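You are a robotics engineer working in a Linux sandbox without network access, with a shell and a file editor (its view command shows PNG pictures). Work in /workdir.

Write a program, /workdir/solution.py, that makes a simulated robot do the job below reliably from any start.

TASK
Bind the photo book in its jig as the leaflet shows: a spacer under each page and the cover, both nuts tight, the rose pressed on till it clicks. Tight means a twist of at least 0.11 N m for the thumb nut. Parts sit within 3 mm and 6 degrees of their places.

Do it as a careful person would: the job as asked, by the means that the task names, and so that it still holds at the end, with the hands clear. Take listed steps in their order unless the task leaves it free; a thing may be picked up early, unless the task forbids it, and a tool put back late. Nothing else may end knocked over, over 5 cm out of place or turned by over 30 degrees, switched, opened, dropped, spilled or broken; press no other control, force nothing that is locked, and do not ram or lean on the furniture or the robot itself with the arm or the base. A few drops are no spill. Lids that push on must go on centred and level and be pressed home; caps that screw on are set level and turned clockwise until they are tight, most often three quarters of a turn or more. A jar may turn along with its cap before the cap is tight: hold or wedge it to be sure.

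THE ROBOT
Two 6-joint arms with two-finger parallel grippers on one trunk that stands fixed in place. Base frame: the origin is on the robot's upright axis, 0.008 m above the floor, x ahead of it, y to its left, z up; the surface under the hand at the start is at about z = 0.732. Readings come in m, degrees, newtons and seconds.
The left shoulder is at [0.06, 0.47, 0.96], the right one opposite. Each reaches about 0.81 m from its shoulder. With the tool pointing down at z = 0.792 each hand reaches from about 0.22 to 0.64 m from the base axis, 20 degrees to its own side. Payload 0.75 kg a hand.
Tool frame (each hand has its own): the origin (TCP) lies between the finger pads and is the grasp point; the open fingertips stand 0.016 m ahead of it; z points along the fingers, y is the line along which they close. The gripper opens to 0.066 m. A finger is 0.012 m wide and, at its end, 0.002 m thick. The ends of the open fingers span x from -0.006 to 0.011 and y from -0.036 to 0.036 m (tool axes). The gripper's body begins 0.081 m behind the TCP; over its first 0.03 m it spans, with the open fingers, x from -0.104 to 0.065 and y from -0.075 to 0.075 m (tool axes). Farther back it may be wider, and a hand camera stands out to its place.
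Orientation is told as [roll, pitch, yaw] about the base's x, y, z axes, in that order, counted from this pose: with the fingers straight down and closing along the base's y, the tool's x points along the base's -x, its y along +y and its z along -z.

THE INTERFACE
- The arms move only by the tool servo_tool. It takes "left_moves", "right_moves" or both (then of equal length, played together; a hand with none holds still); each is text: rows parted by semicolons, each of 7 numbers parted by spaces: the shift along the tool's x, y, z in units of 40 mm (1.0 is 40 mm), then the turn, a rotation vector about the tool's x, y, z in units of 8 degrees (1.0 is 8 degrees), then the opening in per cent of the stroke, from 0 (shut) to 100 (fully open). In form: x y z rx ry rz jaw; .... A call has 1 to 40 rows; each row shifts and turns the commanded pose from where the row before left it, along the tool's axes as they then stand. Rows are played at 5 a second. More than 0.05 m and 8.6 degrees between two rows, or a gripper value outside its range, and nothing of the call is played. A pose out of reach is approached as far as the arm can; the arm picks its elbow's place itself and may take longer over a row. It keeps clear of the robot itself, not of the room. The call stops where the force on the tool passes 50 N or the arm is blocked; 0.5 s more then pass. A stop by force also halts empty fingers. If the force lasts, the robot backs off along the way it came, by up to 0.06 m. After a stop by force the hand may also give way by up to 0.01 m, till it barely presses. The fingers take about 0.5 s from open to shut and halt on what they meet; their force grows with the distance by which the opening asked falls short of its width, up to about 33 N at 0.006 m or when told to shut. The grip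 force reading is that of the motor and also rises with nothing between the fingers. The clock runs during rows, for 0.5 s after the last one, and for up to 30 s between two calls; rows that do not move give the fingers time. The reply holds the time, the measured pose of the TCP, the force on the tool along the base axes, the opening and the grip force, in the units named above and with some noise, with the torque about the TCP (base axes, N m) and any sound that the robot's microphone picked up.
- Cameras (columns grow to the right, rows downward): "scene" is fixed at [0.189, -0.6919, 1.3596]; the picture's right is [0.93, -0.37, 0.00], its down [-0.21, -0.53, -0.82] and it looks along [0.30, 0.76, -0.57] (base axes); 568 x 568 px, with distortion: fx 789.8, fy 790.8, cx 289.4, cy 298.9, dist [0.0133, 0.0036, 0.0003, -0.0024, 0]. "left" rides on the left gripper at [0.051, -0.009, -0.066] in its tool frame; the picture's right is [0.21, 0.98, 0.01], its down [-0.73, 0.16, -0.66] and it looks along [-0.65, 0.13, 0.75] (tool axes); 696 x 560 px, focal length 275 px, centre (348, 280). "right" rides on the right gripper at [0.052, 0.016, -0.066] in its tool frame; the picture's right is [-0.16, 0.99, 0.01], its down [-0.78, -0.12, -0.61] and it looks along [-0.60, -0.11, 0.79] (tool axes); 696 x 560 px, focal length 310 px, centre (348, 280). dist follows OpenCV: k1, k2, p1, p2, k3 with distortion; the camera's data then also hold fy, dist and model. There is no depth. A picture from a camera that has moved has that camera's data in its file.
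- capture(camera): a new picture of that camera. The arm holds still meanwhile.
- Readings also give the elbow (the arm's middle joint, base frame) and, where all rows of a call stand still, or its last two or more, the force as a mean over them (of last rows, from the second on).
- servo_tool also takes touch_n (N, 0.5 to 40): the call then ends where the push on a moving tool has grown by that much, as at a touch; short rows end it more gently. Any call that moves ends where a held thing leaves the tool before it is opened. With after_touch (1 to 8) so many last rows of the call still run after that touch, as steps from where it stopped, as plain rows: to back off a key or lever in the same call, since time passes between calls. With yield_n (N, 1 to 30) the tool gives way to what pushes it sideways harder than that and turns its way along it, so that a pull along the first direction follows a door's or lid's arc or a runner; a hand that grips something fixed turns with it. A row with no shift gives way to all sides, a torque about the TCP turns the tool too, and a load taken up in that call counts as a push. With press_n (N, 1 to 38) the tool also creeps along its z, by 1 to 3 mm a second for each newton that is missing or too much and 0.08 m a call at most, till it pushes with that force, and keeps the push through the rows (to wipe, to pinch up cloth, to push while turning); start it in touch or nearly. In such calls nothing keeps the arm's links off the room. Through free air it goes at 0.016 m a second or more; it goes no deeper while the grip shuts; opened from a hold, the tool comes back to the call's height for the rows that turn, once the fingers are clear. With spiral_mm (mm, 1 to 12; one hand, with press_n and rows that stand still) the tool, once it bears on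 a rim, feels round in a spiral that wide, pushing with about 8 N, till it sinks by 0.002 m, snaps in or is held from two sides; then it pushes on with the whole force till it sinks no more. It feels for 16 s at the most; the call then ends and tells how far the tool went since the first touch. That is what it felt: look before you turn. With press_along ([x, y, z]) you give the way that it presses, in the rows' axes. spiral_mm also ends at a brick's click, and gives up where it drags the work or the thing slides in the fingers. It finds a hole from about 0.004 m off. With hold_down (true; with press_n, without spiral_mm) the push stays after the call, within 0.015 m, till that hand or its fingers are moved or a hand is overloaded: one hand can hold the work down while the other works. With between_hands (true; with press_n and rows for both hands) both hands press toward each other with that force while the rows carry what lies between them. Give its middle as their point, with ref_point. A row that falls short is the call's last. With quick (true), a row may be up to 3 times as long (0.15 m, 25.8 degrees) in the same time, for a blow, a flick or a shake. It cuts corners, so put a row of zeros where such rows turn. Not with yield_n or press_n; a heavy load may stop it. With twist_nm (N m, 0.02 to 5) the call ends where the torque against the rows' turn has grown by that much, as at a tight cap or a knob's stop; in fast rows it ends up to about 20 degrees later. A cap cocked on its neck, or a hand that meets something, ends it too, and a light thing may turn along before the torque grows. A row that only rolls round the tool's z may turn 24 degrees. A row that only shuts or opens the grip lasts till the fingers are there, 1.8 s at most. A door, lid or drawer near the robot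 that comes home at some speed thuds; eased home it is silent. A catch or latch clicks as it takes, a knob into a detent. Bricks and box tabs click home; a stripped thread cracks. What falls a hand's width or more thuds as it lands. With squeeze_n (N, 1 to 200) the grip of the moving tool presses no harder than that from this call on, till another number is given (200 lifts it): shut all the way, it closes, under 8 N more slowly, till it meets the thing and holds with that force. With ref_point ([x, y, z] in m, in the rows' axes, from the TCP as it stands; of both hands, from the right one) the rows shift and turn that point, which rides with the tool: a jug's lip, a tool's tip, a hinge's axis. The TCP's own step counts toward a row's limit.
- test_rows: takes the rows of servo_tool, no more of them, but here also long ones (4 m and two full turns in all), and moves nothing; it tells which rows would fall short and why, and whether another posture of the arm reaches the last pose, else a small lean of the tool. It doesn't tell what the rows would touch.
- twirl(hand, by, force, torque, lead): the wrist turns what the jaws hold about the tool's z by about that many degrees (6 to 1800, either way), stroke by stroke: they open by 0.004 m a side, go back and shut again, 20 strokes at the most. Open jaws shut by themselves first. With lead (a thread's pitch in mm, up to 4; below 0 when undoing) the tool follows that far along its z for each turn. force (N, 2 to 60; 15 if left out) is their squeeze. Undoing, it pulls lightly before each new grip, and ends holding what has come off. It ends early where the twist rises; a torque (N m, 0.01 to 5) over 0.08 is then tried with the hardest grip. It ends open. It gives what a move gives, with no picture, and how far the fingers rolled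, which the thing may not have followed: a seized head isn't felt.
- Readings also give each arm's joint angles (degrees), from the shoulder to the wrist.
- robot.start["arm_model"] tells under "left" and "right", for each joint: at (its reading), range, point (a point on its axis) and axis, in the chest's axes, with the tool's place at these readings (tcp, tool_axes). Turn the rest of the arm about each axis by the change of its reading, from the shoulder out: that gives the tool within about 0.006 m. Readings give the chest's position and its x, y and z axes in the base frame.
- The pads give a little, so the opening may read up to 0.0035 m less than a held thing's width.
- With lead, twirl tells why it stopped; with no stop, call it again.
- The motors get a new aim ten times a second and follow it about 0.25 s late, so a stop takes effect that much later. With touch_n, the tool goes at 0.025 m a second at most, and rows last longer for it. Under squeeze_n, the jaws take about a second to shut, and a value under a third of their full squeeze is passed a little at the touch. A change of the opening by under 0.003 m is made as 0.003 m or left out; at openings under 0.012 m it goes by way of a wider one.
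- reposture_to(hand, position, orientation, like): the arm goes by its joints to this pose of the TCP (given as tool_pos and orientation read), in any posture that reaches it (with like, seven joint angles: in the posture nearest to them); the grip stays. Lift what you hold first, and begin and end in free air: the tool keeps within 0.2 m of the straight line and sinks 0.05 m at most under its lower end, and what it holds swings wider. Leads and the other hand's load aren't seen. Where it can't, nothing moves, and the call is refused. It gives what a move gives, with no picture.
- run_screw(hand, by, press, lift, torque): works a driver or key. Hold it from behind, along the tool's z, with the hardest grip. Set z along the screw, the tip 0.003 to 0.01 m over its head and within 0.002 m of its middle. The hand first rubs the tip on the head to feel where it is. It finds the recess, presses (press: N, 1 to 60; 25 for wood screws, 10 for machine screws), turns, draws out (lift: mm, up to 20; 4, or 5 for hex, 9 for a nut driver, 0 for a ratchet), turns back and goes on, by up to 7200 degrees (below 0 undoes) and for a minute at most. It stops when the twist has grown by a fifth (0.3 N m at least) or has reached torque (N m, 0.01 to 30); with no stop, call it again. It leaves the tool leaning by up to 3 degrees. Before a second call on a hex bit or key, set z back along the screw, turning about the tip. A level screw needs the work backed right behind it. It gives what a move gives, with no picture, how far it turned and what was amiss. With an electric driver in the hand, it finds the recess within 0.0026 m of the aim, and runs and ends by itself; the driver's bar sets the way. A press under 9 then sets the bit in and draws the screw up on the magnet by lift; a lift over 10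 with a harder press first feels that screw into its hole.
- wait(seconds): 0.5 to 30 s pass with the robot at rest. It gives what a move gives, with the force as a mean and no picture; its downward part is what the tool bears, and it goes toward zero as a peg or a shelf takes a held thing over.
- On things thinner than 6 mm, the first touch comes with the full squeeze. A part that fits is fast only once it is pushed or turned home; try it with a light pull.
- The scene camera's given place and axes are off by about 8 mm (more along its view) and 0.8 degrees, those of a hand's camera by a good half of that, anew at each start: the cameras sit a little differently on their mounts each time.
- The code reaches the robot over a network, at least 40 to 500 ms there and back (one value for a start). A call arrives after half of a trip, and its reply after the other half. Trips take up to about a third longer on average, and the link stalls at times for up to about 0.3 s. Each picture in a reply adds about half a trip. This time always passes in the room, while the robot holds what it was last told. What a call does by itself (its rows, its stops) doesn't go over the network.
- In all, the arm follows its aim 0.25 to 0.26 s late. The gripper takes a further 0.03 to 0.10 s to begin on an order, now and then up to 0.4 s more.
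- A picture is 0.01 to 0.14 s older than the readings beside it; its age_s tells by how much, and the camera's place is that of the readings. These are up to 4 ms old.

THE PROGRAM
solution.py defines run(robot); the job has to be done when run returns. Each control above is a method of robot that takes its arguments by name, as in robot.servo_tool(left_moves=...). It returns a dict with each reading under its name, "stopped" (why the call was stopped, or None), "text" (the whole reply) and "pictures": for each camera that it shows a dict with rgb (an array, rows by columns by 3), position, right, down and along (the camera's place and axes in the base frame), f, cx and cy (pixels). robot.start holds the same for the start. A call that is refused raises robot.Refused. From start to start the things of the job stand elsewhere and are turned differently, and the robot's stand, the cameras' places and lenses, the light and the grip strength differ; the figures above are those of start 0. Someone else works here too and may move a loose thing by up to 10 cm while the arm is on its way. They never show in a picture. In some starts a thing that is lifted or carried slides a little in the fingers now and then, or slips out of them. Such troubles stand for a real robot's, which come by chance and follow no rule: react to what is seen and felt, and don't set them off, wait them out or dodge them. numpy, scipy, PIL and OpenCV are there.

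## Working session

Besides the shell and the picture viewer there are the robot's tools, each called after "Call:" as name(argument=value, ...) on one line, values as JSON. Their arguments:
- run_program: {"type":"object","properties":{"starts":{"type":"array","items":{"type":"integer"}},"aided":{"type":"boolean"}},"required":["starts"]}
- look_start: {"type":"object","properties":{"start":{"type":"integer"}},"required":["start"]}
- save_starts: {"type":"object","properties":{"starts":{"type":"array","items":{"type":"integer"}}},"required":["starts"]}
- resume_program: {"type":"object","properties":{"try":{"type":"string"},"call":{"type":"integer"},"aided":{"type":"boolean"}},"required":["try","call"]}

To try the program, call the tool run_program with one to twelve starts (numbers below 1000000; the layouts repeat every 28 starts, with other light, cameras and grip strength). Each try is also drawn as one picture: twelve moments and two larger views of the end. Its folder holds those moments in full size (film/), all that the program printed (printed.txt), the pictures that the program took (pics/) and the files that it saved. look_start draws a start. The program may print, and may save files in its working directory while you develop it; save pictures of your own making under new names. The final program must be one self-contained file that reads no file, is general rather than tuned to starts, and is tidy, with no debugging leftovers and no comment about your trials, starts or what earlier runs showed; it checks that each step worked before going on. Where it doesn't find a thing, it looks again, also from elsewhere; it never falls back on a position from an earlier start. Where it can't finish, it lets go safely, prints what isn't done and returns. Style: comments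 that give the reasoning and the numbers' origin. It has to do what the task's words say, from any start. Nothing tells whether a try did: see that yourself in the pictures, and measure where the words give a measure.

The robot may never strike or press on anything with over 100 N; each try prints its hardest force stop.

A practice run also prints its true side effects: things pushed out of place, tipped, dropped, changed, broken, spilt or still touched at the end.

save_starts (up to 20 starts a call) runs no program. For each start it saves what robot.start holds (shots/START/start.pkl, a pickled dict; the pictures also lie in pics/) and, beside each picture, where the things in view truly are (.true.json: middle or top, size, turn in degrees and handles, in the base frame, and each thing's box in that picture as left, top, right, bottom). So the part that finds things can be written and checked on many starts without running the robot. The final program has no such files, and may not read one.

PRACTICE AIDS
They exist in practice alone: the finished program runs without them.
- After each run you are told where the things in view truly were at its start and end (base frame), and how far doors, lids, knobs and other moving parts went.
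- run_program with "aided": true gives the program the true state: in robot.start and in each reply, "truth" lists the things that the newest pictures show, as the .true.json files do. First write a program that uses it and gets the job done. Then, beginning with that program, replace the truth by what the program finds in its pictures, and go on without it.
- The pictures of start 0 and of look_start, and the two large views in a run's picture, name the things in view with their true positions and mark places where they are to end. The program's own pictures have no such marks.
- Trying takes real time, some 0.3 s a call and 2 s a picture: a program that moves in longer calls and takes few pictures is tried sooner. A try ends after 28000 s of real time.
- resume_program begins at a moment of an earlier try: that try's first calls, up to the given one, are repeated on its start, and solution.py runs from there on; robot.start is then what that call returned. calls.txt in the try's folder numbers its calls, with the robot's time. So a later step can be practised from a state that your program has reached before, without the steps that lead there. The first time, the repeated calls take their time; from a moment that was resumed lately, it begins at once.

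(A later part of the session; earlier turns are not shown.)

```bash
cd /workdir && cat src/i_hand.py
```

```text
# ---------------------------------------------------------------------------- handling

CARRY = 13                              # mm above the posts, or above what has been set on them
TIGHT, TWIST = 0.11, 0.15               # N m: what the task asks, and that with a margin for the reading's noise
ROLL_FRICTION = 0.04                    # N m that the wrist reads when it rolls with nothing in the fingers


class Hand:
    """What one arm does with the parts: each step is watched by its own camera."""

    def __init__(self, arm, bench):
        self.arm, self.bench = arm, bench
        self.part = self.hold = None    # what it holds, and that part's pose in the tool's frame

    def size(self, table, part=None):
        return table[(part or self.part).kind] * self.bench.mm

    def aloft(self, T):
        """T at the height where the fingertips and what they hold clear everything."""
        low = put(T, TIPS)
        if self.part:
            low = np.r_[low, put(T @ self.hold, SHAPES[self.part.kind].rows[:, :3] * self.bench.mm)]
        top = max([self.bench.at(0, 0, POST_TOP)[2, 3]] + [p.T[2, 3] for p in self.bench.bound])
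        return raised(T, top + CARRY * MM - low[:, 2].min())

    def rise(self):
        here = self.arm.T
        if self.aloft(here)[2, 3] > here[2, 3] + 4 * MM:
            self.arm.glide(self.aloft(here))

    def holding(self):
        """The opening reads up to 3.5 mm less than a held part's width; a skewed grip is wider."""
        return self.part is not None and self.arm.jaw == 0 and abs(self.arm.opening - self.size(WIDTH)) < 6 * MM

    def see_hold(self):
        """Measures how the part sits in the fingers, since it may slide at any time."""
        view = self.arm.look()
        if not self.holding():
            raise Trouble("the part is not in the fingers")
        kind = self.part.kind
        fit = refit([view], kind, view.tool @ self.hold, self.bench.scale, [2, 1.5, 1.5, 1.5, 3, 1.5])
        log('    hold',gap(view.tool@self.hold,fit.T)/U,'q%.2f'%fit.quality,'op%.1f'%(self.arm.opening/MM));snap(view,'hold',[(SHAPES[kind],fit.T)],self.bench.scale) #DBG
        if not convinces(fit, kind, 0.1):
            raise Trouble("the part cannot be made out in the fingers")
        self.hold, self.part.T = inv(view.tool) @ fit.T, fit.T
        view.hide(put(fit.T, SHAPES[kind].rows[:, :3] * self.bench.mm))
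        return view

    def see_part(self, part):
        """Measures a part from close by, and its loose neighbours as well."""
        view, bench = self.arm.look(), self.bench
        for other in [part] + [p for p in bench.loose if p is not part and norm(p.T[:3, 3] - part.T[:3, 3]) < 0.05]:
            fit = refit([view], other.kind, other.T, bench.scale, [2, 2, 1, 1, 1, 1.5])
            if other is part: log('    see',other.name,gap(other.T,fit.T)/U,'z%.2f'%((fit.T[2,3]-bench.book[2,3])/bench.mm),'q%.2f'%fit.quality);snap(view,'see',[(SHAPES[part.kind],fit.T)],bench.scale) #DBG
            if convinces(fit, other.kind, 0.1 * (other is part)):
                other.T, other.lost = bench.stood(other.kind, fit.T), False
            elif other is part:
                part.lost = True
                raise Trouble("the part is no longer where it was")
        return view

    def pick(self, part, grip):
        arm, bench = self.arm, self.bench
        width = self.size(WIDTH, part)
        arm.jaw = min(width + 30 * MM, STROKE)
        arm.travel(self.aloft(part.T @ grip))
        self.see_part(part)
        spare = bench.clearance(part, part.T @ grip) * MM
        if spare < 1.5 * MM:
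            raise Trouble("there is no room for the fingers")
        play = np.clip(spare / 2, 1.6 * MM, 4 * MM)      # between each pad and the part
        arm.jaw = width + 2 * play
        arm.glide(raised(part.T @ grip, self.size(THICKNESS, part) + 12 * MM))
        self.see_part(part)
        arm.home_in(raised(part.T @ grip, put(grip, TIPS)[:, 2].min() * -1 + 3 * MM), play / 3, TIPS)
        if not arm.home_in(part.T @ grip, 2.5 * MM, TIPS, 5, 0.7 * MM):
            if arm.T[2, 3] - (part.T @ grip)[2, 3] > (3 if part.kind in ROUND else 1.5) * MM:
                raise Trouble("the fingers did not get down beside the part")
        self.part, self.hold, self.origin = part, inv(arm.T) @ part.T, part.T
        arm.set_jaw(0)
        self.hold[1, 3] = inv(grip)[1, 3]               # the fingers centre it
        log('    shut',state(arm)) #DBG
        if not self.holding():
            raise Trouble("the fingers did not close on the part")
        self.rise()
        self.see_hold()

    def lower(self, T):
        """Lowers the held part to T in short steps, and gives up where something holds it up.

        Before that it is eased to and fro: the first spacer's end can catch on the jig's corner.
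        """
        arm, tool = self.arm, T @ inv(self.hold)
        easing = [0, 0, 1.5 * MM, -1.5 * MM, 0]
        while easing and (left := arm.T[2, 3] - tool[2, 3]) > 0.9 * MM:
            arm.nudge(nudged(tool, np.r_[T[:2, 0] * easing[0], max(left - 8 * MM, 0), 0, 0, 0]), learn=False)
            if left<9*MM or len(easing)<5: log('      lower',gap(tool,arm.T)/U) #DBG
            if arm.T[2, 3] - tool[2, 3] > left - 1.5 * MM:
                easing.pop(0)

    def let_go(self):
        """Opens only a little at first: a page's frame is 7 mm from the spacer."""
        arm = self.arm
        arm.set_jaw(arm.opening + 5.5 * MM)
        self.part.T, self.part = arm.T @ self.hold, None
        self.rise()
        arm.set_jaw(STROKE)

    def put_down(self, T):
        arm, part = self.arm, self.part
        arm.travel(self.aloft(T @ inv(self.hold)))
        self.see_hold()
        arm.glide(raised(T @ inv(self.hold), 10 * MM))
        self.lower(T)
        self.let_go()
        self.see_part(part)

    def see_book(self, view):
        """The book lies loose in its jig, so it is measured anew before each part goes on."""
        bench, board, free = self.bench, self.bench.board, view.free.copy()
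        for other in bench.bound[bench.bound.index(board) + 1:]:
            view.hide(put(other.T, SHAPES[other.kind].rows[:, :3] * bench.mm))
        level = [0.4 * MM, 0.1 * DEG, 0.1 * DEG]
        rough = Fit([view], SHAPES[board.kind], board.T, bench.scale, [2 * MM, 2 * MM, *level, DEG, 1e-4], (2.5, 1.5, 1, 0.7))
        log('    book',gap(board.T,rough.T)/U,'q%.2f'%rough.quality) #DBG
        if rough.quality < 0.6:
            snap(view,'book',[(SHAPES[board.kind],rough.T)],bench.scale) #DBG
            return False
        bench.shift_book(levelled(rough.T @ inv(board.T) @ bench.book))
        if bench.bare_posts:
            # A board has 0.4 mm of play on the posts, so they are fitted by themselves as well.
            view.free = free
            bare = Shape([], [(x, y, r, max(low, bench.height), top, 0) for x, y, r, low, top, _ in POSTS if np.sign(x) in bench.bare_posts])
            fine = Fit([view], bare, bench.book, bench.scale, [0.4 * MM, 0.4 * MM, 0.1 * MM, *level[1:], 0.4 * DEG, 1e-4], (1, 0.7))
            log('    posts',(gap(bench.book,fine.T)/U)[[0,1,5]],'q%.2f'%fine.quality,'%.2f'%fine.seen);self.part or snap(view,'book',[(SHAPES[board.kind],rough.T),(bare,fine.T)],bench.scale) #DBG
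            if fine.quality > 0.6:
                bench.shift_book(levelled(fine.T))
                board.T = levelled(rough.T)
        return True

    def thread(self):
        """Sets the held part's holes over the posts, or the rose over its peg, and slides it down."""
        arm, bench, kind = self.arm, self.bench, self.part.kind
        holes = [(0, 0)] if kind in ROUND else [(HOLE_X * s, HOLE_Y * (kind != "spacer")) for s in SIDES]
        holes = np.array([(*hole, -THICKNESS[kind]) for hole in holes]) * bench.mm
        way = ((PEG_HEIGHT if kind == "rose" else POST_TOP - bench.height) - ROUND.get(kind, 0)) * bench.mm
        enough = min(0.55 * way, 3.8 * MM)      # past the tapered tip, a part is surely on

        def tool(height):
            return raised(bench.place(kind), way + height) @ inv(self.hold)

        arm.travel(self.aloft(tool(0)))
        for attempt in range(9):
            if attempt % 3 == 2:
                # The misses may have shifted the book. From in front, the part does not hide it.
                grip = inv(self.hold)
                aside = [-np.sign(grip[0, 0]) * 30 * MM - grip[0, 3], -WIDTH[kind] * MM - 12 * MM, 0]
                arm.travel(self.aloft(nudged(tool(0), np.r_[bench.book[:3, :3] @ aside, 0, 0, 0])))
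                self.see_book(self.see_hold())
                arm.travel(self.aloft(tool(0)))
            arm.glide(tool(7 * MM))
            self.see_book(self.see_hold())
            arm.home_in(tool(2 * MM), 0.5 * MM, put(self.hold, holes), height=1.2 * MM)
            # Short steps keep the push light, or it would tip the book. They slant inward,
            # since a hand that is held up gives way outward by a third of the step.
            inward, stalls = -rz(arm.q[0])[:, 0], 0
            while stalls < 4 and (height := arm.T[2, 3] - tool(0)[2, 3]) > -enough - 0.5 * MM:
                step = min(2.5 * MM, max(1.2 * MM, 2 * MM - height))
                arm.nudge(pose(inward * step / 3) @ tool(min(height, 0) - step), learn=height > 1.5 * MM)
                log('      in',gap(tool(0),arm.T)/U) #DBG
                stalls += arm.T[2, 3] - tool(0)[2, 3] > height - 0.6 * MM
            self.see_hold()
            if np.max(put(arm.T @ self.hold, holes)[:, 2] - put(tool(-enough) @ self.hold, holes)[:, 2]) < 0:
                self.lower(bench.place(kind))
                self.let_go()
                return
            log('    MISSED') #DBG
            arm.glide(tool(12 * MM))
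        raise Trouble("the part did not go on")

    def turn_nut(self, nut, stroke):
        """Screws a nut down, stroke by stroke, and returns the twist (N m) that it took at the end."""
        arm, bench = self.arm, self.bench
        width, middle = self.size(WIDTH, nut), [inv(stroke.grip)[:3, 3]]

        def tool(turn):
            return pose(nut.T[:3, 3], rz(turn)) @ stroke.grip

        arm.jaw, turn, twists = width + 12 * MM, stroke.first, [0, 0]
        arm.travel(self.aloft(tool(turn)))
        self.see_part(nut)
        arm.glide(tool(turn))
        # The thread takes five turns; beyond eight something is amiss.
        for _ in range(int(8 * 360 * DEG / (stroke.first - stroke.last)) + 2):
            self.see_part(nut)
            arm.home_in(tool(turn), 0.8 * MM, middle, 5)
            arm.set_jaw(0)
            if abs(arm.opening - width) > 4 * MM:
                raise Trouble("the fingers did not close on the nut")
            level = min(arm.T[2, 3] - tool(turn)[2, 3], MM)
            L=[];n0=len(twists) #DBG
            while turn > stroke.last + 3 * DEG and np.mean(twists[-2:]) < TWIST:
                # Small errors are left alone, so that joints which need not turn stay still.
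                off = (gap(tool(turn), arm.T) - np.r_[UP * level, 0, 0, 0]) * [1, 1, 1, 1, 1, 0]
                L.append(off[:3]/MM) #DBG
                if max(twists[-3:]) > 0.07 and norm(off[:2]) > 2 * MM and turn < stroke.first:
                    break               # the pads are rolling off the nut
                off *= 1 if norm(off[:3]) < 1.2 * MM else 0.3
                step = min((8 if max(twists[-3:]) > 0.07 else 24) * DEG, turn - stroke.last)
                arm.follow([arm.posture(raised(nudged(tool(turn - s * step), off), level - 0.2 * MM)) for s in (0.2, 0.5, 0.8, 1)], learn=False)
                turn -= step
                twists.append((arm.torques()[5] - ROLL_FRICTION) / -stroke.grip[2, 2])
            log('    stroke',np.round(np.array(twists[n0:])*100).astype(int),'lo',np.min(L or [0],0),'hi',np.max(L or [0],0),'op%.1f'%(arm.opening/MM)) #DBG
            arm.set_jaw(width + 12 * MM)
            if np.mean(twists[-2:]) >= TWIST:
                break
            arm.follow([arm.posture(raised(tool(turn + s * (stroke.first - turn)), MM)) for s in eased((stroke.first - turn) / (7 * DEG))])
            turn = stroke.first
        self.rise()
        self.see_part(nut)
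        return np.convolve(twists, [0.5, 0.5]).max()

    def press_rose(self, rose):
        """Presses on the rose with the shut fingertips, harder and harder until it snaps home."""
        arm = self.arm
        tilt = np.arcsin(arm.T[2, 0])
        touch = grip_pose(0, heading(arm.T @ pose(R=ry(-tilt) @ DOWN)), tilt, 0)
        arm.travel(self.aloft(rose.T @ touch))
        self.see_part(rose)
        arm.set_jaw(0)
        arm.glide(raised(rose.T @ touch, 5 * MM))
        arm.home_in(raised(rose.T @ touch, 1.5 * MM), 0.8 * MM, TIPS)
        q = arm.posture(raised(rose.T @ touch, -MM))
        for force in range(1, 26, 3):           # with the joints' friction, that is short of the 50 N stop
            if "snap" not in arm.heard:
                arm.bear_down(q, force)
                log('      press',force,gap(rose.T@touch,arm.T)/U,state(arm)) #DBG
        self.rise()
        arm.set_jaw(STROKE)

    def look_over_posts(self, tool):
        """A picture from straight above the posts, with the hand turned as it is to work there."""
        bench = self.bench
        self.arm.jaw = STROKE
        across = bench.book[:3, 1] @ (bench.at(0, HOLE_Y, 0) - tool)[:3, 3]
        poses = [raised(self.aloft(tool), 15 * MM) for _ in range(2)]
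        poses[0][:3, 3] += across * bench.book[:3, 1]
        self.arm.travel(max(poses, key=lambda T: min(room(self.arm.chain.reading(T)), DEG)))
        return self.arm.look()
```

```bash
cd /workdir && cat src/j_leaf.py src/k_job.py h.py e8.py e11.py ed.py
```

```text
# ----------------------------------------------------------------------------- leaflet

# The leaflet is an A3 sheet that leans behind the jig, with five panels to a row. Every second
# step adds a page, drawn in full colour above the paler stack: panels 3, 5, 7 and 9.
PANEL = np.array([81, 84]) * MM
PAGE_PANELS = np.array([(2, 1), (4, 1), (1, 0), (3, 0)])        # column and row, counted upward
LEAFLET_LEAN = 26 * DEG


def look_at_leaflet(arm, bench, back):
    R = tool_axes(-arm.sign * 15 * DEG, -45 * DEG)
    eye = bench.book[:3, 3] + [-back, 0.07 + 0.14 * arm.sign, 0.36]
    arm.travel(pose(eye - R @ arm.chain.given_mount[:3, 3], R))
    return arm.look()


def read_leaflet(views, bench):
    """The pages' order, and the leaflet's plane.

    The pictures are laid on planes at several distances. On the right one they agree, and
    show four patches of the pages' colours at the panels' spacing.
    """
    step, readings = 3 * MM, []
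    sheet = level_grid([-0.45, 0.05], [0.35, 0.36], step, 0)
    for distance in np.arange(0.12, 0.34, 0.01):
        T = bench.book @ pose([0, distance, 0], rx(90 * DEG - LEAFLET_LEAN))
        ink, count = 0, 0.1
        for view in views:
            pixels = view.pixels(put(T, sheet))
            rgb, seen = sample(view.rgb, pixels), view.sees(pixels)
            if seen.mean() > 0.1:
                hue, saturation, value = cv2.split(cv2.cvtColor(np.float32(rgb / np.percentile(rgb[seen], 85, 0)), cv2.COLOR_RGB2HSV))
                vivid = seen * np.clip(4 * saturation - 1, 0, 1) * (value > 0.2)
                ink, count = ink + np.array([vivid * (abs(wrap((hue - h) * DEG)) < 22 * DEG) for h in HUES.values()]), count + seen
        # A drawn page is some 65 by 25 mm, with white paper round it.
        patches = ndimage.uniform_filter(ink / count, (1, 21, 9)) - ndimage.uniform_filter(ink / count, (1, 41, 27))
        panels = [np.sqrt(np.maximum(ndimage.shift(patches, (0, *(-at * PANEL / step)), order=0), 0)) for at in PAGE_PANELS]
        for order in permutations(range(len(HUES))):
            readings.append((sum(panel[k] for panel, k in zip(panels, order)).max(), order, T))
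    merit, order, T = max(readings, key=lambda r: r[0])
    log('leaflet',order,'%.2f'%merit,'%.2f'%max(m for m, o, _ in readings if o != order),(inv(bench.book)@T)[1,3].round(2)) #DBG
    if merit < 1.1 * max(m for m, other, _ in readings if other != order):
        raise Trouble("the leaflet's order of the pages is not clear")
    return [list(HUES)[k] for k in order], np.r_[T[:3, 2], -T[:3, 2] @ T[:3, 3]]


# --------------------------------------------------------------------------------- job

class Job:
    """Takes the steps in order, and after any trouble looks how things stand and tries again."""

    def __init__(self, arms, bench):
        self.arms, self.bench = arms, bench
        self.hands = {arm: Hand(arm, bench) for arm in arms}
        self.dice = np.random.default_rng(0)

    def use(self, arm):
        for other in self.arms:
            if other is not arm:
                park(other)
        return self.hands[arm]

    def look_round(self, spot):
        """Close pictures of a spot from several sides, by the nearer arm."""
        arm = min(self.arms, key=lambda a: norm(a.chain.shoulder - spot))
        self.use(arm)
        arm.jaw = STROKE
        views = []
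        for dx, dy, yaw in ((-0.05, 0, -20), (0, 0.05, -90), (0.03, -0.02, -130), (-0.02, -0.05, -70)):
            x, y = spot[:2] + [dx, dy * arm.sign] + self.dice.normal(size=2) * 0.01
            views.append(look_at(arm, x, y, yaw, 25, 0.17, self.bench.book[0, 3] + 0.07))
        return views

    def search(self, name):
        """Looks where the part or its like were last seen, and failing that over the whole bench."""
        bench, kind = self.bench, kind_of(name)
        for part in [p for p in bench.loose if p.name == name and p.lost]:
            bench.loose.remove(part)
            bench.update(self.look_round(part.T[:3, 3]), kind)
        if not any(p.name == name for p in bench.loose):
            bench.update(survey(self.arms), kind)

    def seated(self, hand, name, place):
        """Whether a picture shows the part in its place. The task allows 3 mm and 6 degrees."""
        kind, goal = kind_of(name), self.bench.at(*place)
        view = hand.arm.look()
        fit = refit([view], kind, goal, self.bench.scale, [1, 1, 2, 1.5, 1.5, 1])
        log('    seated',gap(goal,fit.T)/U,'q%.2f'%fit.quality);snap(view,'seated',[(SHAPES[kind],fit.T)],self.bench.scale) #DBG
        return convinces(fit, kind, 0.1) and norm(gap(goal, fit.T)[:3]) < 2.5 * MM and lean(fit.T) < 5 * DEG

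    def mount(self, name, place):
        bench = self.bench
        for _ in range(8):
            try:
                self.search(name)
                moves = [Move(bench, self.arms, p, bench.at(*place), self.dice) for p in bench.loose if p.name == name]
                move = min(moves, key=lambda m: m.cost, default=None)
                if move is None or move.cost >= NEVER:
                    raise Trouble("no way")
                log(name,move.arm.side,'cost %.1f'%move.cost,'STOP'*move.stop,move.part.T[:3,3]/MM,'tilt %.0f'%(180-lean(move.grip)/DEG),'u %.0f'%(move.grip[0,3]/MM),'t',move.arm.reply['t']) #DBG
                hand = self.use(move.arm)
                if not move.stop:
                    hand.see_book(hand.look_over_posts(move.to @ move.twin @ move.grip))
                move.part.mishaps += 1
                hand.pick(move.part, move.grip)
                hand.hold, hand.origin = hand.hold @ inv(move.twin), hand.origin @ inv(move.twin)
                if move.stop:
                    hand.put_down(move.to)
                    move.part.mishaps = 0
                    continue
                hand.thread(place)
                move.part.lost = True
                if not self.seated(hand, name, place):
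                    raise Trouble("the part does not sit in its place")
                bench.loose.remove(move.part)
                bench.bound.append(Part(name, bench.at(*place)))
                hand.see_book(hand.arm.look()) #DBG
                return True
            except Trouble as trouble:
                print(f"{name}: {trouble}")
                log('  TROUBLE',trouble) #DBG
                self.recover()
        return False

    def recover(self):
        for hand in self.hands.values():
            part = hand.part
            try:
                hand.rise()
                if hand.holding():
                    hand.put_down(hand.origin)
            except Trouble as trouble:
                print(trouble)
            if hand.part:
                hand.let_go()
                part.lost = True



import pickle
np.set_printoptions(suppress=True,linewidth=200,precision=2)
U=np.array([MM]*3+[DEG]*3)
LOG=open('log.txt','w')
def log(*a): print('%3d'%NSNAP[0],*a,file=LOG,flush=True)
NSNAP=[0]
def snap(v,name,things=(),scale=1):
    im=cv2.resize(v.rgb[...,::-1],None,fx=1.5,fy=1.5,interpolation=cv2.INTER_CUBIC)
    for sh,T in things:
        r=sh.edges(put(inv(T),v.T[:3,3])/MM/scale);px=v.pixels(put(T,r[:,:3]*MM*scale))
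        for x in (px[v.sees(px)]+.5)*1.5-.5: cv2.circle(im,tuple((x*8).round().astype(int).tolist()),7,(0,255,0),-1,cv2.LINE_AA,3)
    cv2.putText(im,f'{NSNAP[0]} {name}',(5,25),0,.9,(0,0,255),2)
    cv2.imwrite(f's{NSNAP[0]:03d}.jpg',im);pickle.dump((dict(v.__dict__,chain=v.chain.__dict__,field=None),name,[T for _,T in things],scale),open(f's{NSNAP[0]:03d}.pkl','wb'));log('        #',NSNAP[0]) if 0 else 0;NSNAP[0]+=1
def setup(robot):
    arms=[Arm(robot,'right'),Arm(robot,'left')]
    K=pickle.load(open('/workdir/cal/keys.pkl','rb'));i=min(K,key=lambda i:norm(K[i]-np.r_[robot.start['left_tool_pos'],robot.start['right_tool_pos']]));log('start',i)
    B=Bench.__new__(Bench);B.__dict__.update(pickle.load(open(f'/workdir/cal/bench{i}.pkl','rb')))
    B.loose=[Part(*p) for p in B.loose];B.bound=[Part(*p) for p in B.bound]
    for a,e in zip(arms,B.errors): a.chain.errors=e
    for a in arms[::-1]:
        park(a)
        for y,t in((40,10),(-40,20),(0,0)): a.travel(pose([.33+y/1000,a.sign*.3,.95+t/500],tool_axes(y*DEG,t*DEG)))
        park(a)
    return arms,B
def save(job,name):
    B=job.bench;log('SAVED',name,'t',max(a.reply['t'] for a in job.arms))
    pickle.dump((dict(B.__dict__,loose=[(p.name,p.T) for p in B.loose],bound=[(p.name,p.T) for p in B.bound]),[(dict(a.__dict__,robot=None,chain=None,slack=None,reply={k:v for k,v in a.reply.items() if k!='pictures'}),a.chain.__dict__,a.slack.__dict__) for a in job.arms]),open(name+'.pkl','wb'))
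def restore(robot,path):
    b,A=pickle.load(open(path,'rb'));B=Bench.__new__(Bench);B.__dict__.update(b);B.loose=[Part(*p) for p in B.loose];B.bound=[Part(*p) for p in B.bound];arms=[]
    for d,c,s in A:
        a=Arm.__new__(Arm);a.__dict__.update(d);a.robot=robot;a.chain=Chain.__new__(Chain);a.chain.__dict__.update(c);a.slack=Slack();a.slack.__dict__.update(s);arms.append(a)
    return Job(arms,B)
def state(a): r=a.reply;return 'op %.1f gf %.1f F %s M %s'%(a.opening/MM,r[a.side+'_grip_force'],r[a.side+'_contact_force'],r[a.side+'_torque'])
TRACE=[]
_play=Arm.play
def play(self,poses,**k):
    try: _play(self,poses,**k)
    finally:
        TRACE.append(dict(side=self.side,cmd=self.command.copy(),aim=self.aim,q=self.q.copy(),n=len(poses),x=self.slack.x.copy(),reply={a:b for a,b in self.reply.items() if a not in('pictures','truth')}))
        if len(TRACE)%50==0: dump()
def dump(): pickle.dump(TRACE,open('trace.pkl','wb'))
Arm.play=play
import atexit;atexit.register(dump)
def truth(robot,side,name,near):
    r=robot.capture(camera=side);t=[t for t in r.get('truth',[]) if name in t['name']]
    if not t: return None
    t=min(t,key=lambda t:norm(np.array(t['centre'])-near));return t['centre'],t['yaw'],t['tilt'],t['foot_top_z']
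def extra(r):
    return [l for l in r['text'].split('\n') if not l.startswith(('t:','left','right','chest'))]
def run(robot):
    arms,B=setup(robot);job=Job(arms,B)
    for n,name in enumerate(['spacer','pink','spacer','blue','spacer','yellow','spacer','green','spacer','cover']):
        k=kind_of(name)
        if not job.mount(name,(0,HOLE_Y*(k=='spacer'),B.height+THICKNESS[k])): print('gave up at',n);break
    else: print('stack done')
    save(job,'stack');dump()
def run(robot):
    job=restore(robot,'/workdir/runs/021_start4/stack.pkl');B=job.bench
    p=[p for p in B.loose if p.name=='rose'][0];a=job.arms[0];h=job.use(a)
    goal=B.at(0,PEG_Y,B.height+16)
    m=Move(B,job.arms,p,goal,job.dice)
    log(m.arm.side,m.cost,m.stop,180-lean(m.grip)/DEG,m.grip[:3,3]/MM)
    h=job.use(m.arm);a=m.arm
    h.see_book(h.look_over_posts(m.to@m.twin@m.grip))
    h.pick(m.part,m.grip);h.hold=h.hold@inv(m.twin)
    def tell(s): log(s,(put(a.T@h.hold,[0,0,-16*MM])-put(goal,[0,0,-16*MM]))/MM,'cmd %.1f'%((a.command-a.chain.forward(a.q))[2,3]/MM),state(a),extra(a.reply),truth(robot,a.side,'rose b',goal[:3,3]))
    def tool(z): return raised(goal,z*MM)@inv(h.hold)
    a.travel(h.aloft(tool(0)));a.glide(tool(12));v=h.see_hold()
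    f=refit([v],'cover',B.bound[-1].T,B.scale,[1,1,.5,.1,.1,1]);log(gap(B.bound[-1].T,f.T)/U,f.quality);goal=f.T@pose(np.array([0,PEG_Y,16])*B.mm)
    a.home_in(tool(7.5),.5*MM,put(h.hold,[[0,0,-16*MM]]));tell('above');log(goal[:3,3]/MM,truth(robot,a.side,'cover',goal[:3,3]))
    save(job,'above');pickle.dump((h.hold,m.part.T,a.side,goal),open('hold.pkl','wb'));log('t',a.reply['t'])
    for d in (5,3,1,0):
        a.nudge(tool(d),learn=False);tell(d)
    h.see_hold()
    a.set_jaw(a.opening+8*MM);tell('open');h.part=None;h.rise();a.set_jaw(STROKE);tell('up')
    v=a.look();f=refit([v],'rose',raised(goal,2*MM),B.scale,[.3,.3,3,1,1,1]);log(gap(goal,f.T)/U,f.quality);snap(v,'on',[(SHAPES['rose'],f.T)],B.scale)
    a.set_jaw(0,squeeze_n=200)
    R=a.T[:3,:3];tip=np.array([3.2,0,16.2])*MM;h.hold=pose(tip,R.T)
    def tool(z): return pose(goal[:3,3]+UP*z*MM-R@tip,R)
    a.glide(tool(12));a.home_in(tool(6),.6*MM,[tip]);tell('over');save(job,'over')
    for d in (4,2,0,-2):
        a.nudge(tool(d),learn=False);tell(d)
    q=a.q;J=a.chain.jacobian(q);lag0=a.aim-q
    try:
      for F in range(3,34,3):
        tq=J.T@[0,0,-F,0,0,0];lag=np.where(abs(tq)>.1,a.slack.x[:6]+np.sign(tq)*a.slack.x[6:12],lag0)+Slack.SOFT*tq
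        a.play([a.chain.forward(q+lag)]*2);tell('push %d'%F)
    except Trouble as e: log(e)
    a.glide(tool(20));a.set_jaw(STROKE);tell('end')
    v=a.look();f=refit([v],'rose',raised(goal,2*MM),B.scale,[.3,.3,3,1,1,1]);log(gap(goal,f.T)/U,f.quality);snap(v,'on',[(SHAPES['rose'],f.T)],B.scale)
    dump()
def sub(f,a,b):
    f='/workdir/src/'+f+'.py' if '.' not in f else f
    s=open(f).read();assert s.count(a)==1,(f,a,s.count(a));open(f,'w').write(s.replace(a,b))
def cut(f,a,b,new):
    f='/workdir/src/'+f+'.py' if '.' not in f else f
    s=open(f).read();assert s.count(a)==1,(f,a,s.count(a));i=s.index(a);j=s.index(b,i+1) if b else len(s);open(f,'w').write(s[:i]+new+s[j:])
```

```bash
cd /workdir && cat src/b_view.py src/c_fit.py && cat dev.py t3.py t4.py sm.py
```

```text
# ---------------------------------------------------------------------------- pictures

def given_pose(picture):
    axes = np.c_[picture["right"], picture["down"], picture["along"]]
    return pose(picture["position"], rot(turn_of(axes)))


# One finger in the tool's frame, its pad at y = 0 (mm, traced from pictures of the hand).
FINGER = np.array([[-2, 0, 16.5], [7.8, 0, 16.5], [-2, 2.6, 16.5], [7.8, 2.6, 16.5],
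                   [-41, 10, -85], [21, 6, -45], [-41, 48, -85], [22, 29, -45], [19, 22, -26]]) * MM


class View:
    """A hand camera's picture, with the joint angles that it was taken at."""

    def __init__(self, chain, picture, opening):
        self.chain, self.opening = chain, opening
        self.f = picture["f"]
        self.centre = np.array([picture["cx"], picture["cy"]]) - 0.5
        self.rgb = np.ascontiguousarray(picture["rgb"], np.uint8)
        if "dist" in picture:
            K = np.array([[self.f, 0, self.centre[0]], [0, self.f, self.centre[1]], [0, 0, 1]])
            lens = K.copy()
            lens[1, 1] = picture["fy"]
            self.rgb = cv2.undistort(self.rgb, lens, np.array(picture["dist"], float), None, K)
        self.q = chain.backward(given_pose(picture) @ inv(chain.given_mount))
        self.place()

    def place(self, slip=np.zeros(6)):
        """Works out the camera's pose, and the pixels that the fingers leave free."""
        self.T = nudged(self.chain.camera(self.q), slip)
        self.tool = self.T @ inv(self.chain.mount())
        self.free = np.ones(self.rgb.shape[:2], np.uint8)
        for side in (1, -1):
            self.hide(put(self.tool, (FINGER + [0, self.opening / 2, 0]) * [1, side, 1]))
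        self.field = edge_field(self.rgb, self.free, 1.5)

    def hide(self, corners):
        """Leaves out the pixels that a convex body covers."""
        points = put(inv(self.T), corners)
        pixels = points[:, :2] / np.maximum(points[:, 2:], 2 * MM) * self.f + self.centre
        hull = cv2.convexHull(pixels.round().astype(np.int32))
        cv2.fillConvexPoly(self.free, hull, 0)
        cv2.polylines(self.free, [hull], True, 0, 5)

    def pixels(self, points):
        p = put(inv(self.T), points)
        depth = p[..., 2:]
        return np.where(depth > 5 * MM, p[..., :2] / np.maximum(depth, MM) * self.f + self.centre, -99)

    def sees(self, pixels):
        return sample(self.free, pixels, cv2.INTER_NEAREST) > 0


def sample(image, pixels, how=cv2.INTER_LINEAR):
    grid = pixels if pixels.ndim == 3 else pixels[None]
    values = cv2.remap(image, grid.astype(np.float32), None, how)
    return values if pixels.ndim == 3 else values[0]


def level_grid(low, high, step, z):
    """Points of a level plane; the first index runs along x, the second along y."""
    x, y = np.meshgrid(np.arange(low[0], high[0], step), np.arange(low[1], high[1], step), indexing="ij")
    return np.stack([x, y, np.full_like(x, z)], -1)


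# ------------------------------------------------------------------------- calibration

TABLE_GUESS = 0.732                     # the task's figure; good to a centimetre or two
BENCH = np.array([0.12, -0.48]), np.array([0.74, 0.44])     # what lies between the arms


def shared_points(views):
    """Marks on the table that two pictures share: (picture, pixel) twice, and a rough place.

    The pictures are first laid flat on the table by the readings, so that a mark looks the
    same from every side and lies within a few centimetres of its partner.
    """
    step = 0.7 * MM
    grid = level_grid(*BENCH, step, TABLE_GUESS + 0.015)
    sift, found = cv2.SIFT_create(900, contrastThreshold=0.02), []
    for view in views:
        pixels = view.pixels(grid)
        sight = view.T[:3, 3] - grid
        usable = view.sees(pixels) & (sight[..., 2] > 0.5 * norm(sight))
        flat = sample(cv2.cvtColor(view.rgb, cv2.COLOR_RGB2GRAY), pixels)
        marks = sift.detect(flat, cv2.erode(usable.astype(np.uint8), np.ones((11, 11))))
        marks = list({m.pt: m for m in marks if m.size < 16}.values())
        for mark in marks:
            mark.angle = 0
        marks, looks = sift.compute(flat, marks)
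        found.append((grid[0, 0] + step * np.reshape([(m.pt[1], m.pt[0], 0) for m in marks], (-1, 3)), looks))
    which, pixels, places = [], [], []
    for i, (here, looks) in enumerate(found):
        for j, (there, others) in enumerate(found[:i]):
            if min(len(here), len(there)) < 10:
                continue
            near = (norm(here[:, None] - there) < 0.07).astype(np.uint8)
            pairs = np.reshape([(m[0].queryIdx, m[0].trainIdx)
                                for m in cv2.BFMatcher().knnMatch(looks, others, 2, near)
                                if len(m) == 2 and m[0].distance < 0.7 * m[1].distance], (-1, 2))
            if len(pairs) < 10:
                continue
            agree = cv2.findHomography(here[pairs[:, 0], :2] / MM, there[pairs[:, 1], :2] / MM, cv2.RANSAC, 5)[1]
            if agree.sum() < 10:
                continue
            for a, b in pairs[agree.ravel() > 0]:
                which.append((i, j))
                pixels.append((views[i].pixels(here[a]), views[j].pixels(there[b])))
                places.append((here[a] + there[b]) / 2)
    return np.array(which), np.array(pixels), np.array(places)


def calibrate(chains, views):
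    """Bundle adjustment over both arms' errors. Returns the marks' places."""
    which, pixels, X = shared_points(views)
    if len(X) < 200:
        raise Trouble("the pictures share too few marks to calibrate the arms")
    n, size = len(views), len(chains[0].errors)
    shared = size * len(chains)
    # Spreads: the task's figures for joints and mounts. Each picture may besides be a
    # little off by itself, being up to 0.14 s older than its readings.
    arm_spread = [1 * DEG] + [3 * DEG] * 5 + [8 * MM] * 3 + [0.4 * DEG] * 3 + [1 * DEG, 2 * DEG, 5 * DEG] + [3 * MM] * 3
    stiff = 1 / np.array(arm_spread * len(chains) + ([0.15 * MM] * 3 + [0.04 * DEG] * 3) * n) ** 2
    x = np.r_[np.concatenate([c.errors for c in chains]), np.zeros(6 * n)]
    focal = np.array([v.f for v in views])[which][..., None]
    rays = (pixels - np.array([v.centre for v in views])[which]) / focal
    for blur in (30, 20, 10, 6, 4, 2, 2, 1, 1, 0.5, 0.5, 0.3, 0.3, 0.3, 0.3, 0.3):
        cameras, D = [], np.c_[np.zeros((6 * n, shared)), np.eye(6 * n)]
        for i, view in enumerate(views):
            at = size * chains.index(view.chain)
            errors = x[at:at + size]
            T = view.chain.camera(view.q, errors)
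            for k, e in enumerate(np.eye(size) * 1e-5):
                D[6 * i:6 * i + 6, at + k] = gap(T, view.chain.camera(view.q, errors + e)) / 1e-5
            cameras.append(nudged(T, x[shared + 6 * i:]))
        C = np.array(cameras)[which]
        d = X[:, None] - C[..., :3, 3]
        Y = np.einsum("nki,nkij->nkj", d, C[..., :3, :3])
        depth = np.maximum(Y[..., 2:], 0.02)
        miss = (Y[..., :2] / depth - rays) * focal
        P = np.concatenate([np.broadcast_to(np.eye(2), (len(X), 2, 2, 2)), -(Y[..., :2] / depth)[..., None]], -1)
        error = norm(miss.reshape(-1, 4))
        weight = (1 / np.hypot(1, error / blur) / 0.3)[:, None, None]       # marks are good to 0.3 px
        JX = (P * (focal / depth * weight)[..., None]) @ C[..., :3, :3].swapaxes(-1, -2)
        JC = np.zeros((len(X), 4, 12))
        for k in (0, 1):
            JC[:, 2 * k:2 * k + 2, 6 * k:6 * k + 6] = np.concatenate([-JX[:, k], np.cross(JX[:, k], d[:, k, None])], -1)
        JX, r = JX.reshape(-1, 4, 3), (miss * weight).reshape(-1, 4, 1)
        # Each mark's place is eliminated on its own, which leaves a small dense system.
        solve_x = np.linalg.inv(JX.swapaxes(1, 2) @ JX + np.eye(3)) @ JX.swapaxes(1, 2)
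        rest = np.eye(4) - JX @ solve_x
        columns = np.repeat((6 * which[..., None] + np.arange(6)).reshape(-1, 1, 12), 4, 1)
        A = sparse.csr_matrix(((rest @ JC).ravel(), columns.ravel(), np.arange(4 * len(X) + 1) * 12),
                              shape=(4 * len(X), 6 * n))
        step = -np.linalg.solve(D.T @ (A.T @ A).toarray() @ D + np.diag(stiff),
                                D.T @ (A.T @ (rest @ r).ravel()) + stiff * x)
        X = X - (solve_x @ (r + JC @ (D @ step)[columns[:, 0], None]))[..., 0]
        x = x + step
    for k, chain in enumerate(chains):
        chain.errors = x[size * k:size * (k + 1)]
    for i, view in enumerate(views):
        view.place(x[shared + 6 * i:])
    if np.median(error) > 0.6:
        raise Trouble("the pictures do not agree with any calibration of the arms")
    return X[error < 0.5]


# ------------------------------------------------------------- shapes and edge fitting

class Shape:
    """The edges of a part: upright boxes and cylinders, given in mm.

    A box is (x, y, half length, half width, bottom, top, shade), a cylinder is
    (x, y, radius, bottom, top, shade). Where bottom equals top it is only an outline.
    Shade is 1 for what is lighter than its surroundings, -1 for darker, 0 for either.
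    """

    def __init__(self, boxes=(), cylinders=()):
        self.boxes, self.cylinders = list(boxes), list(cylinders)
        rows = []                       # point, tangent, outward, shade, > 0 on top and < 0 at the bottom
        for x, y, a, b, bottom, top, shade in boxes:
            for out, reach, half in (((1, 0), a, b), ((-1, 0), a, b), ((0, 1), b, a), ((0, -1), b, a)):
                for t in np.linspace(1 - half, half - 1, int(4 + half / 2.5)):
                    for z in {bottom, top}:
                        rows.append([x + out[0] * reach - out[1] * t, y + out[1] * reach + out[0] * t, z,
                                     -out[1], out[0], 0, *out, 0, shade, 2 * z - bottom - top])
        for x, y, r, bottom, top, shade in cylinders:
            for a in np.linspace(0, 2 * np.pi, int(12 + 2.5 * r), endpoint=False):
                c, s = np.cos(a), np.sin(a)
                for z in {bottom, top}:
                    rows.append([x + r * c, y + r * s, z, -s, c, 0, c, s, 0, shade, 2 * z - bottom - top])
        self.rows = np.array(rows, float)

    def edges(self, eye):
        """The rows that can be seen from eye (mm, in the part's frame)."""
        facing = np.sum((eye - self.rows[:, :3]) * self.rows[:, 6:9], 1) > 0
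        rows = self.rows.copy()
        rows[facing & (rows[:, 10] > 0), 9] = 0         # beyond this edge lies the part's own side
        rows = [rows[facing | (rows[:, 10] >= 0)]]
        for x, y, r, bottom, top, shade in self.cylinders:
            away = np.hypot(eye[0] - x, eye[1] - y)
            if top > bottom and away > 1.5 * r:
                for a in np.arctan2(eye[1] - y, eye[0] - x) + np.array([1, -1]) * np.arccos(r / away):
                    c, s = np.cos(a), np.sin(a)
                    rows.append([[x + r * c, y + r * s, z, 0, 0, 1, c, s, 0, shade, 0]
                                 for z in np.arange(bottom + 0.5, top, 2)])
        return np.vstack(rows)

    def distance(self, points):
        """How far points (mm) are from the part; for one in it or under it, below 0."""
        solids = ([(x, y, a, b, 0, top) for x, y, a, b, _, top, _ in self.boxes]
                  + [(x, y, 0, 0, r, top) for x, y, r, _, top, _ in self.cylinders])
        found = []
        for x, y, a, b, r, top in solids:
            d = abs(points[..., :2] - [x, y]) - [a, b]
            beside, above = norm(np.maximum(d, 0)) + np.minimum(d.max(-1), 0) - r, points[..., 2] - top
            found.append(np.where(above > 0, np.hypot(np.maximum(beside, 0), above), beside))
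        return np.min(found, 0)


def find_edges(view, shape, T, scale, reach):
    """Seeks the picture's edge across each edge point of the shape, up to reach (m) away.

    Gives the points, their normals in the picture, where along these the edges lie (px),
    how far that is from the shape (px), and how clear each edge is (0 to 1).
    """
    rows = shape.edges(put(inv(T), view.T[:3, 3]) / (MM * scale))
    at, ahead, out = (view.pixels(put(T, (rows[:, :3] + d) * MM * scale))
                      for d in (0, rows[:, 3:6] / 10, rows[:, 6:9] / 10))
    seen = view.sees(at)
    rows, at, tangent, out = rows[seen], at[seen], (ahead - at)[seen], (out - at)[seen]
    if len(rows) == 0:
        return None
    tangent /= norm(tangent)[:, None] + 1e-9
    normal = tangent[:, ::-1] * [1, -1]
    normal *= np.where(np.sum(normal * out, 1) < 0, -1, 1)[:, None]
    span = max(1.5, reach * view.f / norm(view.T[:3, 3] - T[:3, 3]))
    steps = np.arange(-int(2 * span) - 3, int(2 * span) + 4) / 2
    line = at[:, None] + steps[:, None] * normal[:, None]
    profile = sum(sample(view.rgb, line + k * tangent[:, None]).astype(float) for k in (-1.5, -0.5, 0.5, 1.5)) / 4
    slope = profile[:, 2:] - profile[:, :-2]
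    steep = norm(slope) / np.sqrt(3)
    # An edge between two dark things counts for more than the same step between light ones.
    strength = steep / np.sqrt((profile[:, 1:-1].mean(-1) + 15) / 128)
    peak = ((steep[:, 1:-1] >= steep[:, 2:]) & (steep[:, 1:-1] > steep[:, :-2])
            & (slope[:, 1:-1].sum(-1) * rows[:, 9:10] <= 0) & view.sees(line)[:, 2:-2])
    merit = peak * np.minimum(strength[:, 1:-1], 25) * np.exp(-(steps[2:-2] / span) ** 2)
    i, k = np.arange(len(rows)), merit.argmax(1) + 1
    a, b, c = steep[i, k - 1], steep[i, k], steep[i, k + 1]
    off = steps[k + 1] + np.clip((a - c) / np.minimum(a - 2 * b + c, -1e-6) / 4, -0.25, 0.25)
    clear = np.clip((strength[i, k] - 2) / 5, 0, 1) * peak[i, k - 1]        # the grain is 1 to 2 levels
    return rows[:, :3] * MM, normal, np.sum(normal * at, 1) + off, off, clear


class Fit:
    """A shape's pose, refined until its edges lie on those of the pictures.

    spread tells how far the pose may be from its first guess, along and about the part's own
    axes, and in scale. quality is the share of the edge points in view that found an edge.
    """

    def __init__(self, views, shape, T, scale, spread, reaches=(4, 2.5, 1.5, 1, 0.7)):
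        guess, first_scale = T, scale
        axes = np.eye(7)
        axes[:3, :3] = axes[3:6, 3:6] = T[:3, :3]
        prior = axes @ np.diag(1 / np.square(spread)) @ axes.T
        for reach in reaches:
            found = [(v, find_edges(v, shape, T, scale, reach * MM)) for v in views]
            for soften in (1, 0.5, 0.25):
                H, g = prior.copy(), prior @ np.r_[gap(guess, T), scale - first_scale]
                for view, edges in found:
                    if edges is None:
                        continue
                    points, normal, target, _, clear = edges
                    arm = points @ T[:3, :3].T
                    p = put(inv(view.T), arm * scale + T[:3, 3])
                    flat = np.sum(normal * p[:, :2], 1) / p[:, 2]
                    miss = flat * view.f + normal @ view.centre - target
                    J = (np.c_[normal, -flat] * view.f / p[:, 2:]) @ view.T[:3, :3].T
                    J = np.c_[J, np.cross(arm * scale, J), np.sum(J * arm, 1)]
                    blur = np.maximum(0.5, soften * reach * MM * view.f / p[:, 2])
                    weight = clear / (1 + (miss / blur) ** 2) ** 2
                    H += (J.T * weight) @ J
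                    g += (J.T * weight) @ miss
                step = -np.linalg.solve(H, g)
                T, scale = nudged(T, step), scale + step[6]
        self.T, self.scale = T, scale
        found = [find_edges(v, shape, T, scale, 0) for v in views]
        hits = np.concatenate([[0]] + [e[4] * np.exp(-(e[3] / 1.2) ** 4) for e in found if e is not None])
        self.seen = len(hits) / len(shape.rows)
        self.quality = hits.mean() * min(1, self.seen / 0.3)


import glob,pickle,time,sys,os,json
for _f in sorted(glob.glob('/workdir/src/*.py')): exec(compile(open(_f).read(),_f,'exec'))
from mont import mont
np.set_printoptions(suppress=True,linewidth=200,precision=2)
def show(e): return f'dq {e[:6]/DEG} m {e[6:9]/MM} {e[9:12]/DEG} sag {e[12:15]/DEG} sh {e[15:]/MM}'
def load5():
    st=pickle.load(open('shots/0/start.pkl','rb'));ch={s:Chain(st,s) for s in('right','left')}
    A=pickle.load(open('runs/005_start0/log.pkl','rb'))
    return ch,[View(ch[l[1]],l[3]['pictures'][l[1]],l[2][l[1]+'_opening']) for l in A if l[0]=='cap'],[l[1] for l in A if l[0]=='other']
def flat(v,T,lo,hi,res=.125*MM,z=0,grid=10,gamma=1):
    g=level_grid(np.array(lo)*MM,np.array(hi)*MM,res,z*MM).transpose(1,0,2)
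    o=np.ascontiguousarray((255*(sample(v.rgb,v.pixels(put(T,g)),cv2.INTER_CUBIC)[...,::-1]/255)**gamma).astype(np.uint8))
    if grid:
        for x in range(-200,200,grid):
            for y in range(-200,200,grid):
                p=(int(round((x-lo[0])*MM/res)),int(round((y-lo[1])*MM/res)));cv2.drawMarker(o,p,(255,0,0) if x*y else (0,0,255),0,7)
    return o
def plot(series,out,w=1100,h=170):
    ims=[]
    for name,Y,rng in series:
        im=np.full((h,w,3),255,np.uint8);Y=np.array(Y).reshape(len(Y),-1)
        cv2.line(im,(0,h//2),(w,h//2),(200,200,200));cv2.line(im,(0,0),(w,0),(0,0,0))
        for k in range(Y.shape[1]):
            p=np.c_[np.linspace(5,w-5,len(Y)),h/2-Y[:,k]/rng*h/2].astype(np.int32);col=[(0,0,255),(0,160,0),(255,0,0),(0,0,0),(200,0,200),(0,180,180)][k]
            cv2.polylines(im,[p],False,col,1,cv2.LINE_AA)
            for x in p: cv2.circle(im,tuple(int(i) for i in x),2,col,-1)
        cv2.putText(im,f'{name} +-{rng}',(5,15),0,.5,(0,0,0));ims.append(im)
    cv2.imwrite(out,np.vstack(ims))
def loadviews(path):
    cs,vs=pickle.load(open(path,'rb'));ch=[]
    for d in cs:
        c=Chain.__new__(Chain);c.__dict__.update(d);c.errors=np.r_[c.errors,np.zeros(18)][:18];ch.append(c)
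    V=[]
    for d in vs:
        v=View.__new__(View);v.__dict__.update(d);v.chain=ch[d['chain']];V.append(v)
    return ch,V
def crops(V,p,half=.08,size=300,n=10,draw=None):
    o=[]
    p=np.array(p,float)
    for v in sorted([v for v in V if v.sees(v.pixels(p[None]))[0]],key=lambda v:norm(v.T[:3,3]-p))[:n]:
        c=v.pixels(p);r=half*v.f/put(inv(v.T),p)[2];s=size/2/r
        M=np.array([[s,0,size/2-s*c[0]],[0,s,size/2-s*c[1]]]);im=cv2.warpAffine(v.rgb[...,::-1],M,(size,size),flags=cv2.INTER_CUBIC)
        for P in (draw or []):
            for x in v.pixels(P)@M[:,:2].T+M[:,2]: cv2.circle(im,tuple((x*8).round().astype(int).tolist()),6,(0,255,0),-1,cv2.LINE_AA,3)
        o.append(im)
    return o
def cal(i):
    ch,V=loadviews(f'cal/{i}.pkl')
    for v in V: v.place(gap(v.chain.camera(v.q),v.T))
    return ch,V,np.load(f'cal/X{i}.npy')
U=np.array([MM]*3+[DEG]*3)
def log(*a): print(*a)
def fakearms(ch,B=None):
    A=[]
    for c,s in zip(ch,('right','left')):
        a=Arm.__new__(Arm);a.chain=c;a.side=s;a.sign=1 if s=='left' else -1;a.leaflet=np.array([-1,0,0,1.]);A.append(a)
    return A
def bench(i):
    B=Bench.__new__(Bench);B.__dict__.update(pickle.load(open(f'cal/bench{i}.pkl','rb')))
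    B.loose=[Part(*p) for p in B.loose];B.bound=[Part(*p) for p in B.bound];return B
def loadsnap(f):
    d,name,Ts,scale=pickle.load(open(f,'rb'));v=View.__new__(View);v.__dict__.update(d);c=Chain.__new__(Chain);c.__dict__.update(d['chain']);v.chain=c;v.place();return v,name,Ts,scale
def tile(o,c,out='v/a.png'):
    o=list(o)+[np.zeros_like(o[0])]*(-len(o)%c);cv2.imwrite(out,np.vstack([np.hstack(o[i:i+c]) for i in range(0,len(o),c)]))
from dev import *
for i in map(int,sys.argv[1:]):
    ch,V,X=cal(i);t=time.time();B=Bench(V,X);A=fakearms(ch);o=f'{i:2d} {len(B.loose)} %.0fs'%(time.time()-t)
    pickle.dump(dict(B.__dict__,loose=[(p.name,p.T) for p in B.loose],bound=[(p.name,p.T) for p in B.bound],errors=[c.errors for c in ch]),open(f'cal/bench{i}.pkl','wb'))
    im=cv2.applyColorMap(np.clip(B.spare/MM*4+(B.spare>0)*60,0,255).astype(np.uint8),cv2.COLORMAP_BONE);t=time.time()
    def box(T,k,c):
        h=WIDTH[k]/2;l=h if k in ROUND else 55;cv2.polylines(im,[((put(T,np.array([[l,h,0],[l,-h,0],[-l,-h,0],[-l,h,0]])*B.mm)-B.grid[0,0])/.002)[:,1::-1].round().astype(np.int32)],True,c)
    for p in B.loose: box(p.T,p.kind,(0,255,0))
    for name in ['spacer','pink','spacer','blue','spacer','yellow','spacer','green','spacer','cover','nut','nut','rose']:
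        k=kind_of(name);goal=B.at(36*(-1)**len(B.bound) if k=='nut' else 0,{'spacer':20,'nut':20,'rose':-8}.get(k,0),B.height+THICKNESS[k]);o+=' '+name[0]
        for n in range(4):
            ms=[Move(B,A,p,goal,np.random.default_rng(0)) for p in B.loose if p.name==name]
            if not ms: o+='?';break
            m=min(ms,key=lambda m:m.cost);o+='%s%.0f'%(m.arm.side[0].upper(),m.cost)
            if m.stop and m.cost<NEVER: m.part.T=m.to@m.twin;box(m.to,k,(0,0,255));o+='>'
            else: B.loose.remove(m.part);break
        B.bound.append(Part(name,goal))
    print(o,'%.0fs'%(time.time()-t),flush=True);im=np.ascontiguousarray(im[::-1,::-1]);cv2.putText(im,str(i),(5,25),0,.9,(0,0,255),2);cv2.imwrite(f'v/p{i}.png',im[:,40:420])
from dev import *
for i in map(int,sys.argv[1:]):
    ch,V=loadviews(f'cal/{i}.pkl');t=time.time();B=bench(i);A=fakearms(ch);o=f'{i:2d} {len(B.loose)} %.0fs'%(time.time()-t)
    #pickle.dump(dict(B.__dict__,loose=[(p.name,p.T) for p in B.loose],bound=[(p.name,p.T) for p in B.bound],errors=[c.errors for c in ch]),open(f'cal/bench{i}.pkl','wb'))
    im=cv2.applyColorMap(np.clip(B.spare/MM*4+(B.spare>0)*60,0,255).astype(np.uint8),cv2.COLORMAP_BONE);t=time.time()
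    def box(T,k,c):
        h=WIDTH[k]/2;l=h if k in ROUND else 55;cv2.polylines(im,[((put(T,np.array([[l,h,0],[l,-h,0],[-l,-h,0],[-l,h,0]])*B.mm)-B.grid[0,0])/.002)[:,1::-1].round().astype(np.int32)],True,c)
    for p in B.loose: box(p.T,p.kind,(0,255,0))
    for name in ['spacer','pink','spacer','blue','spacer','yellow','spacer','green','spacer','cover','nut','nut','rose']:
        k=kind_of(name);goal=B.at(36*(-1)**len(B.bound) if k=='nut' else 0,{'spacer':20,'nut':20,'rose':-8}.get(k,0),B.height+THICKNESS[k]);o+=' '+name[0]
        for n in range(4):
            ms=[Move(B,A,p,goal,np.random.default_rng(0)) for p in B.loose if p.name==name]
            if not ms: o+='?';break
            m=min(ms,key=lambda m:m.cost);o+='%s%.0f'%(m.arm.side[0].upper(),m.cost)
            if m.stop and m.cost<NEVER: m.part.T=m.to@m.twin;box(m.to,k,(0,0,255));o+='>'
            else: B.loose.remove(m.part);break
        B.bound.append(Part(name,goal))
    print(o,'%.0fs'%(time.time()-t),flush=True);im=np.ascontiguousarray(im[::-1,::-1]);cv2.putText(im,str(i),(5,25),0,.9,(0,0,255),2);cv2.imwrite(f'v/p{i}.png',im[:,40:420])
import sys,glob
from mont import mont
f=sorted(glob.glob(glob.glob(f'runs/{sys.argv[1]}*')[0]+'/s*.jpg'));sel=eval('f['+sys.argv[2]+']') if ':' in sys.argv[2] else [f[int(i)] for i in sys.argv[2].split(',')]
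c=int(sys.argv[3]) if len(sys.argv)>3 else 4
mont(sel,'v/a.png',c,min(1,1.75/c));print(len(f))
```

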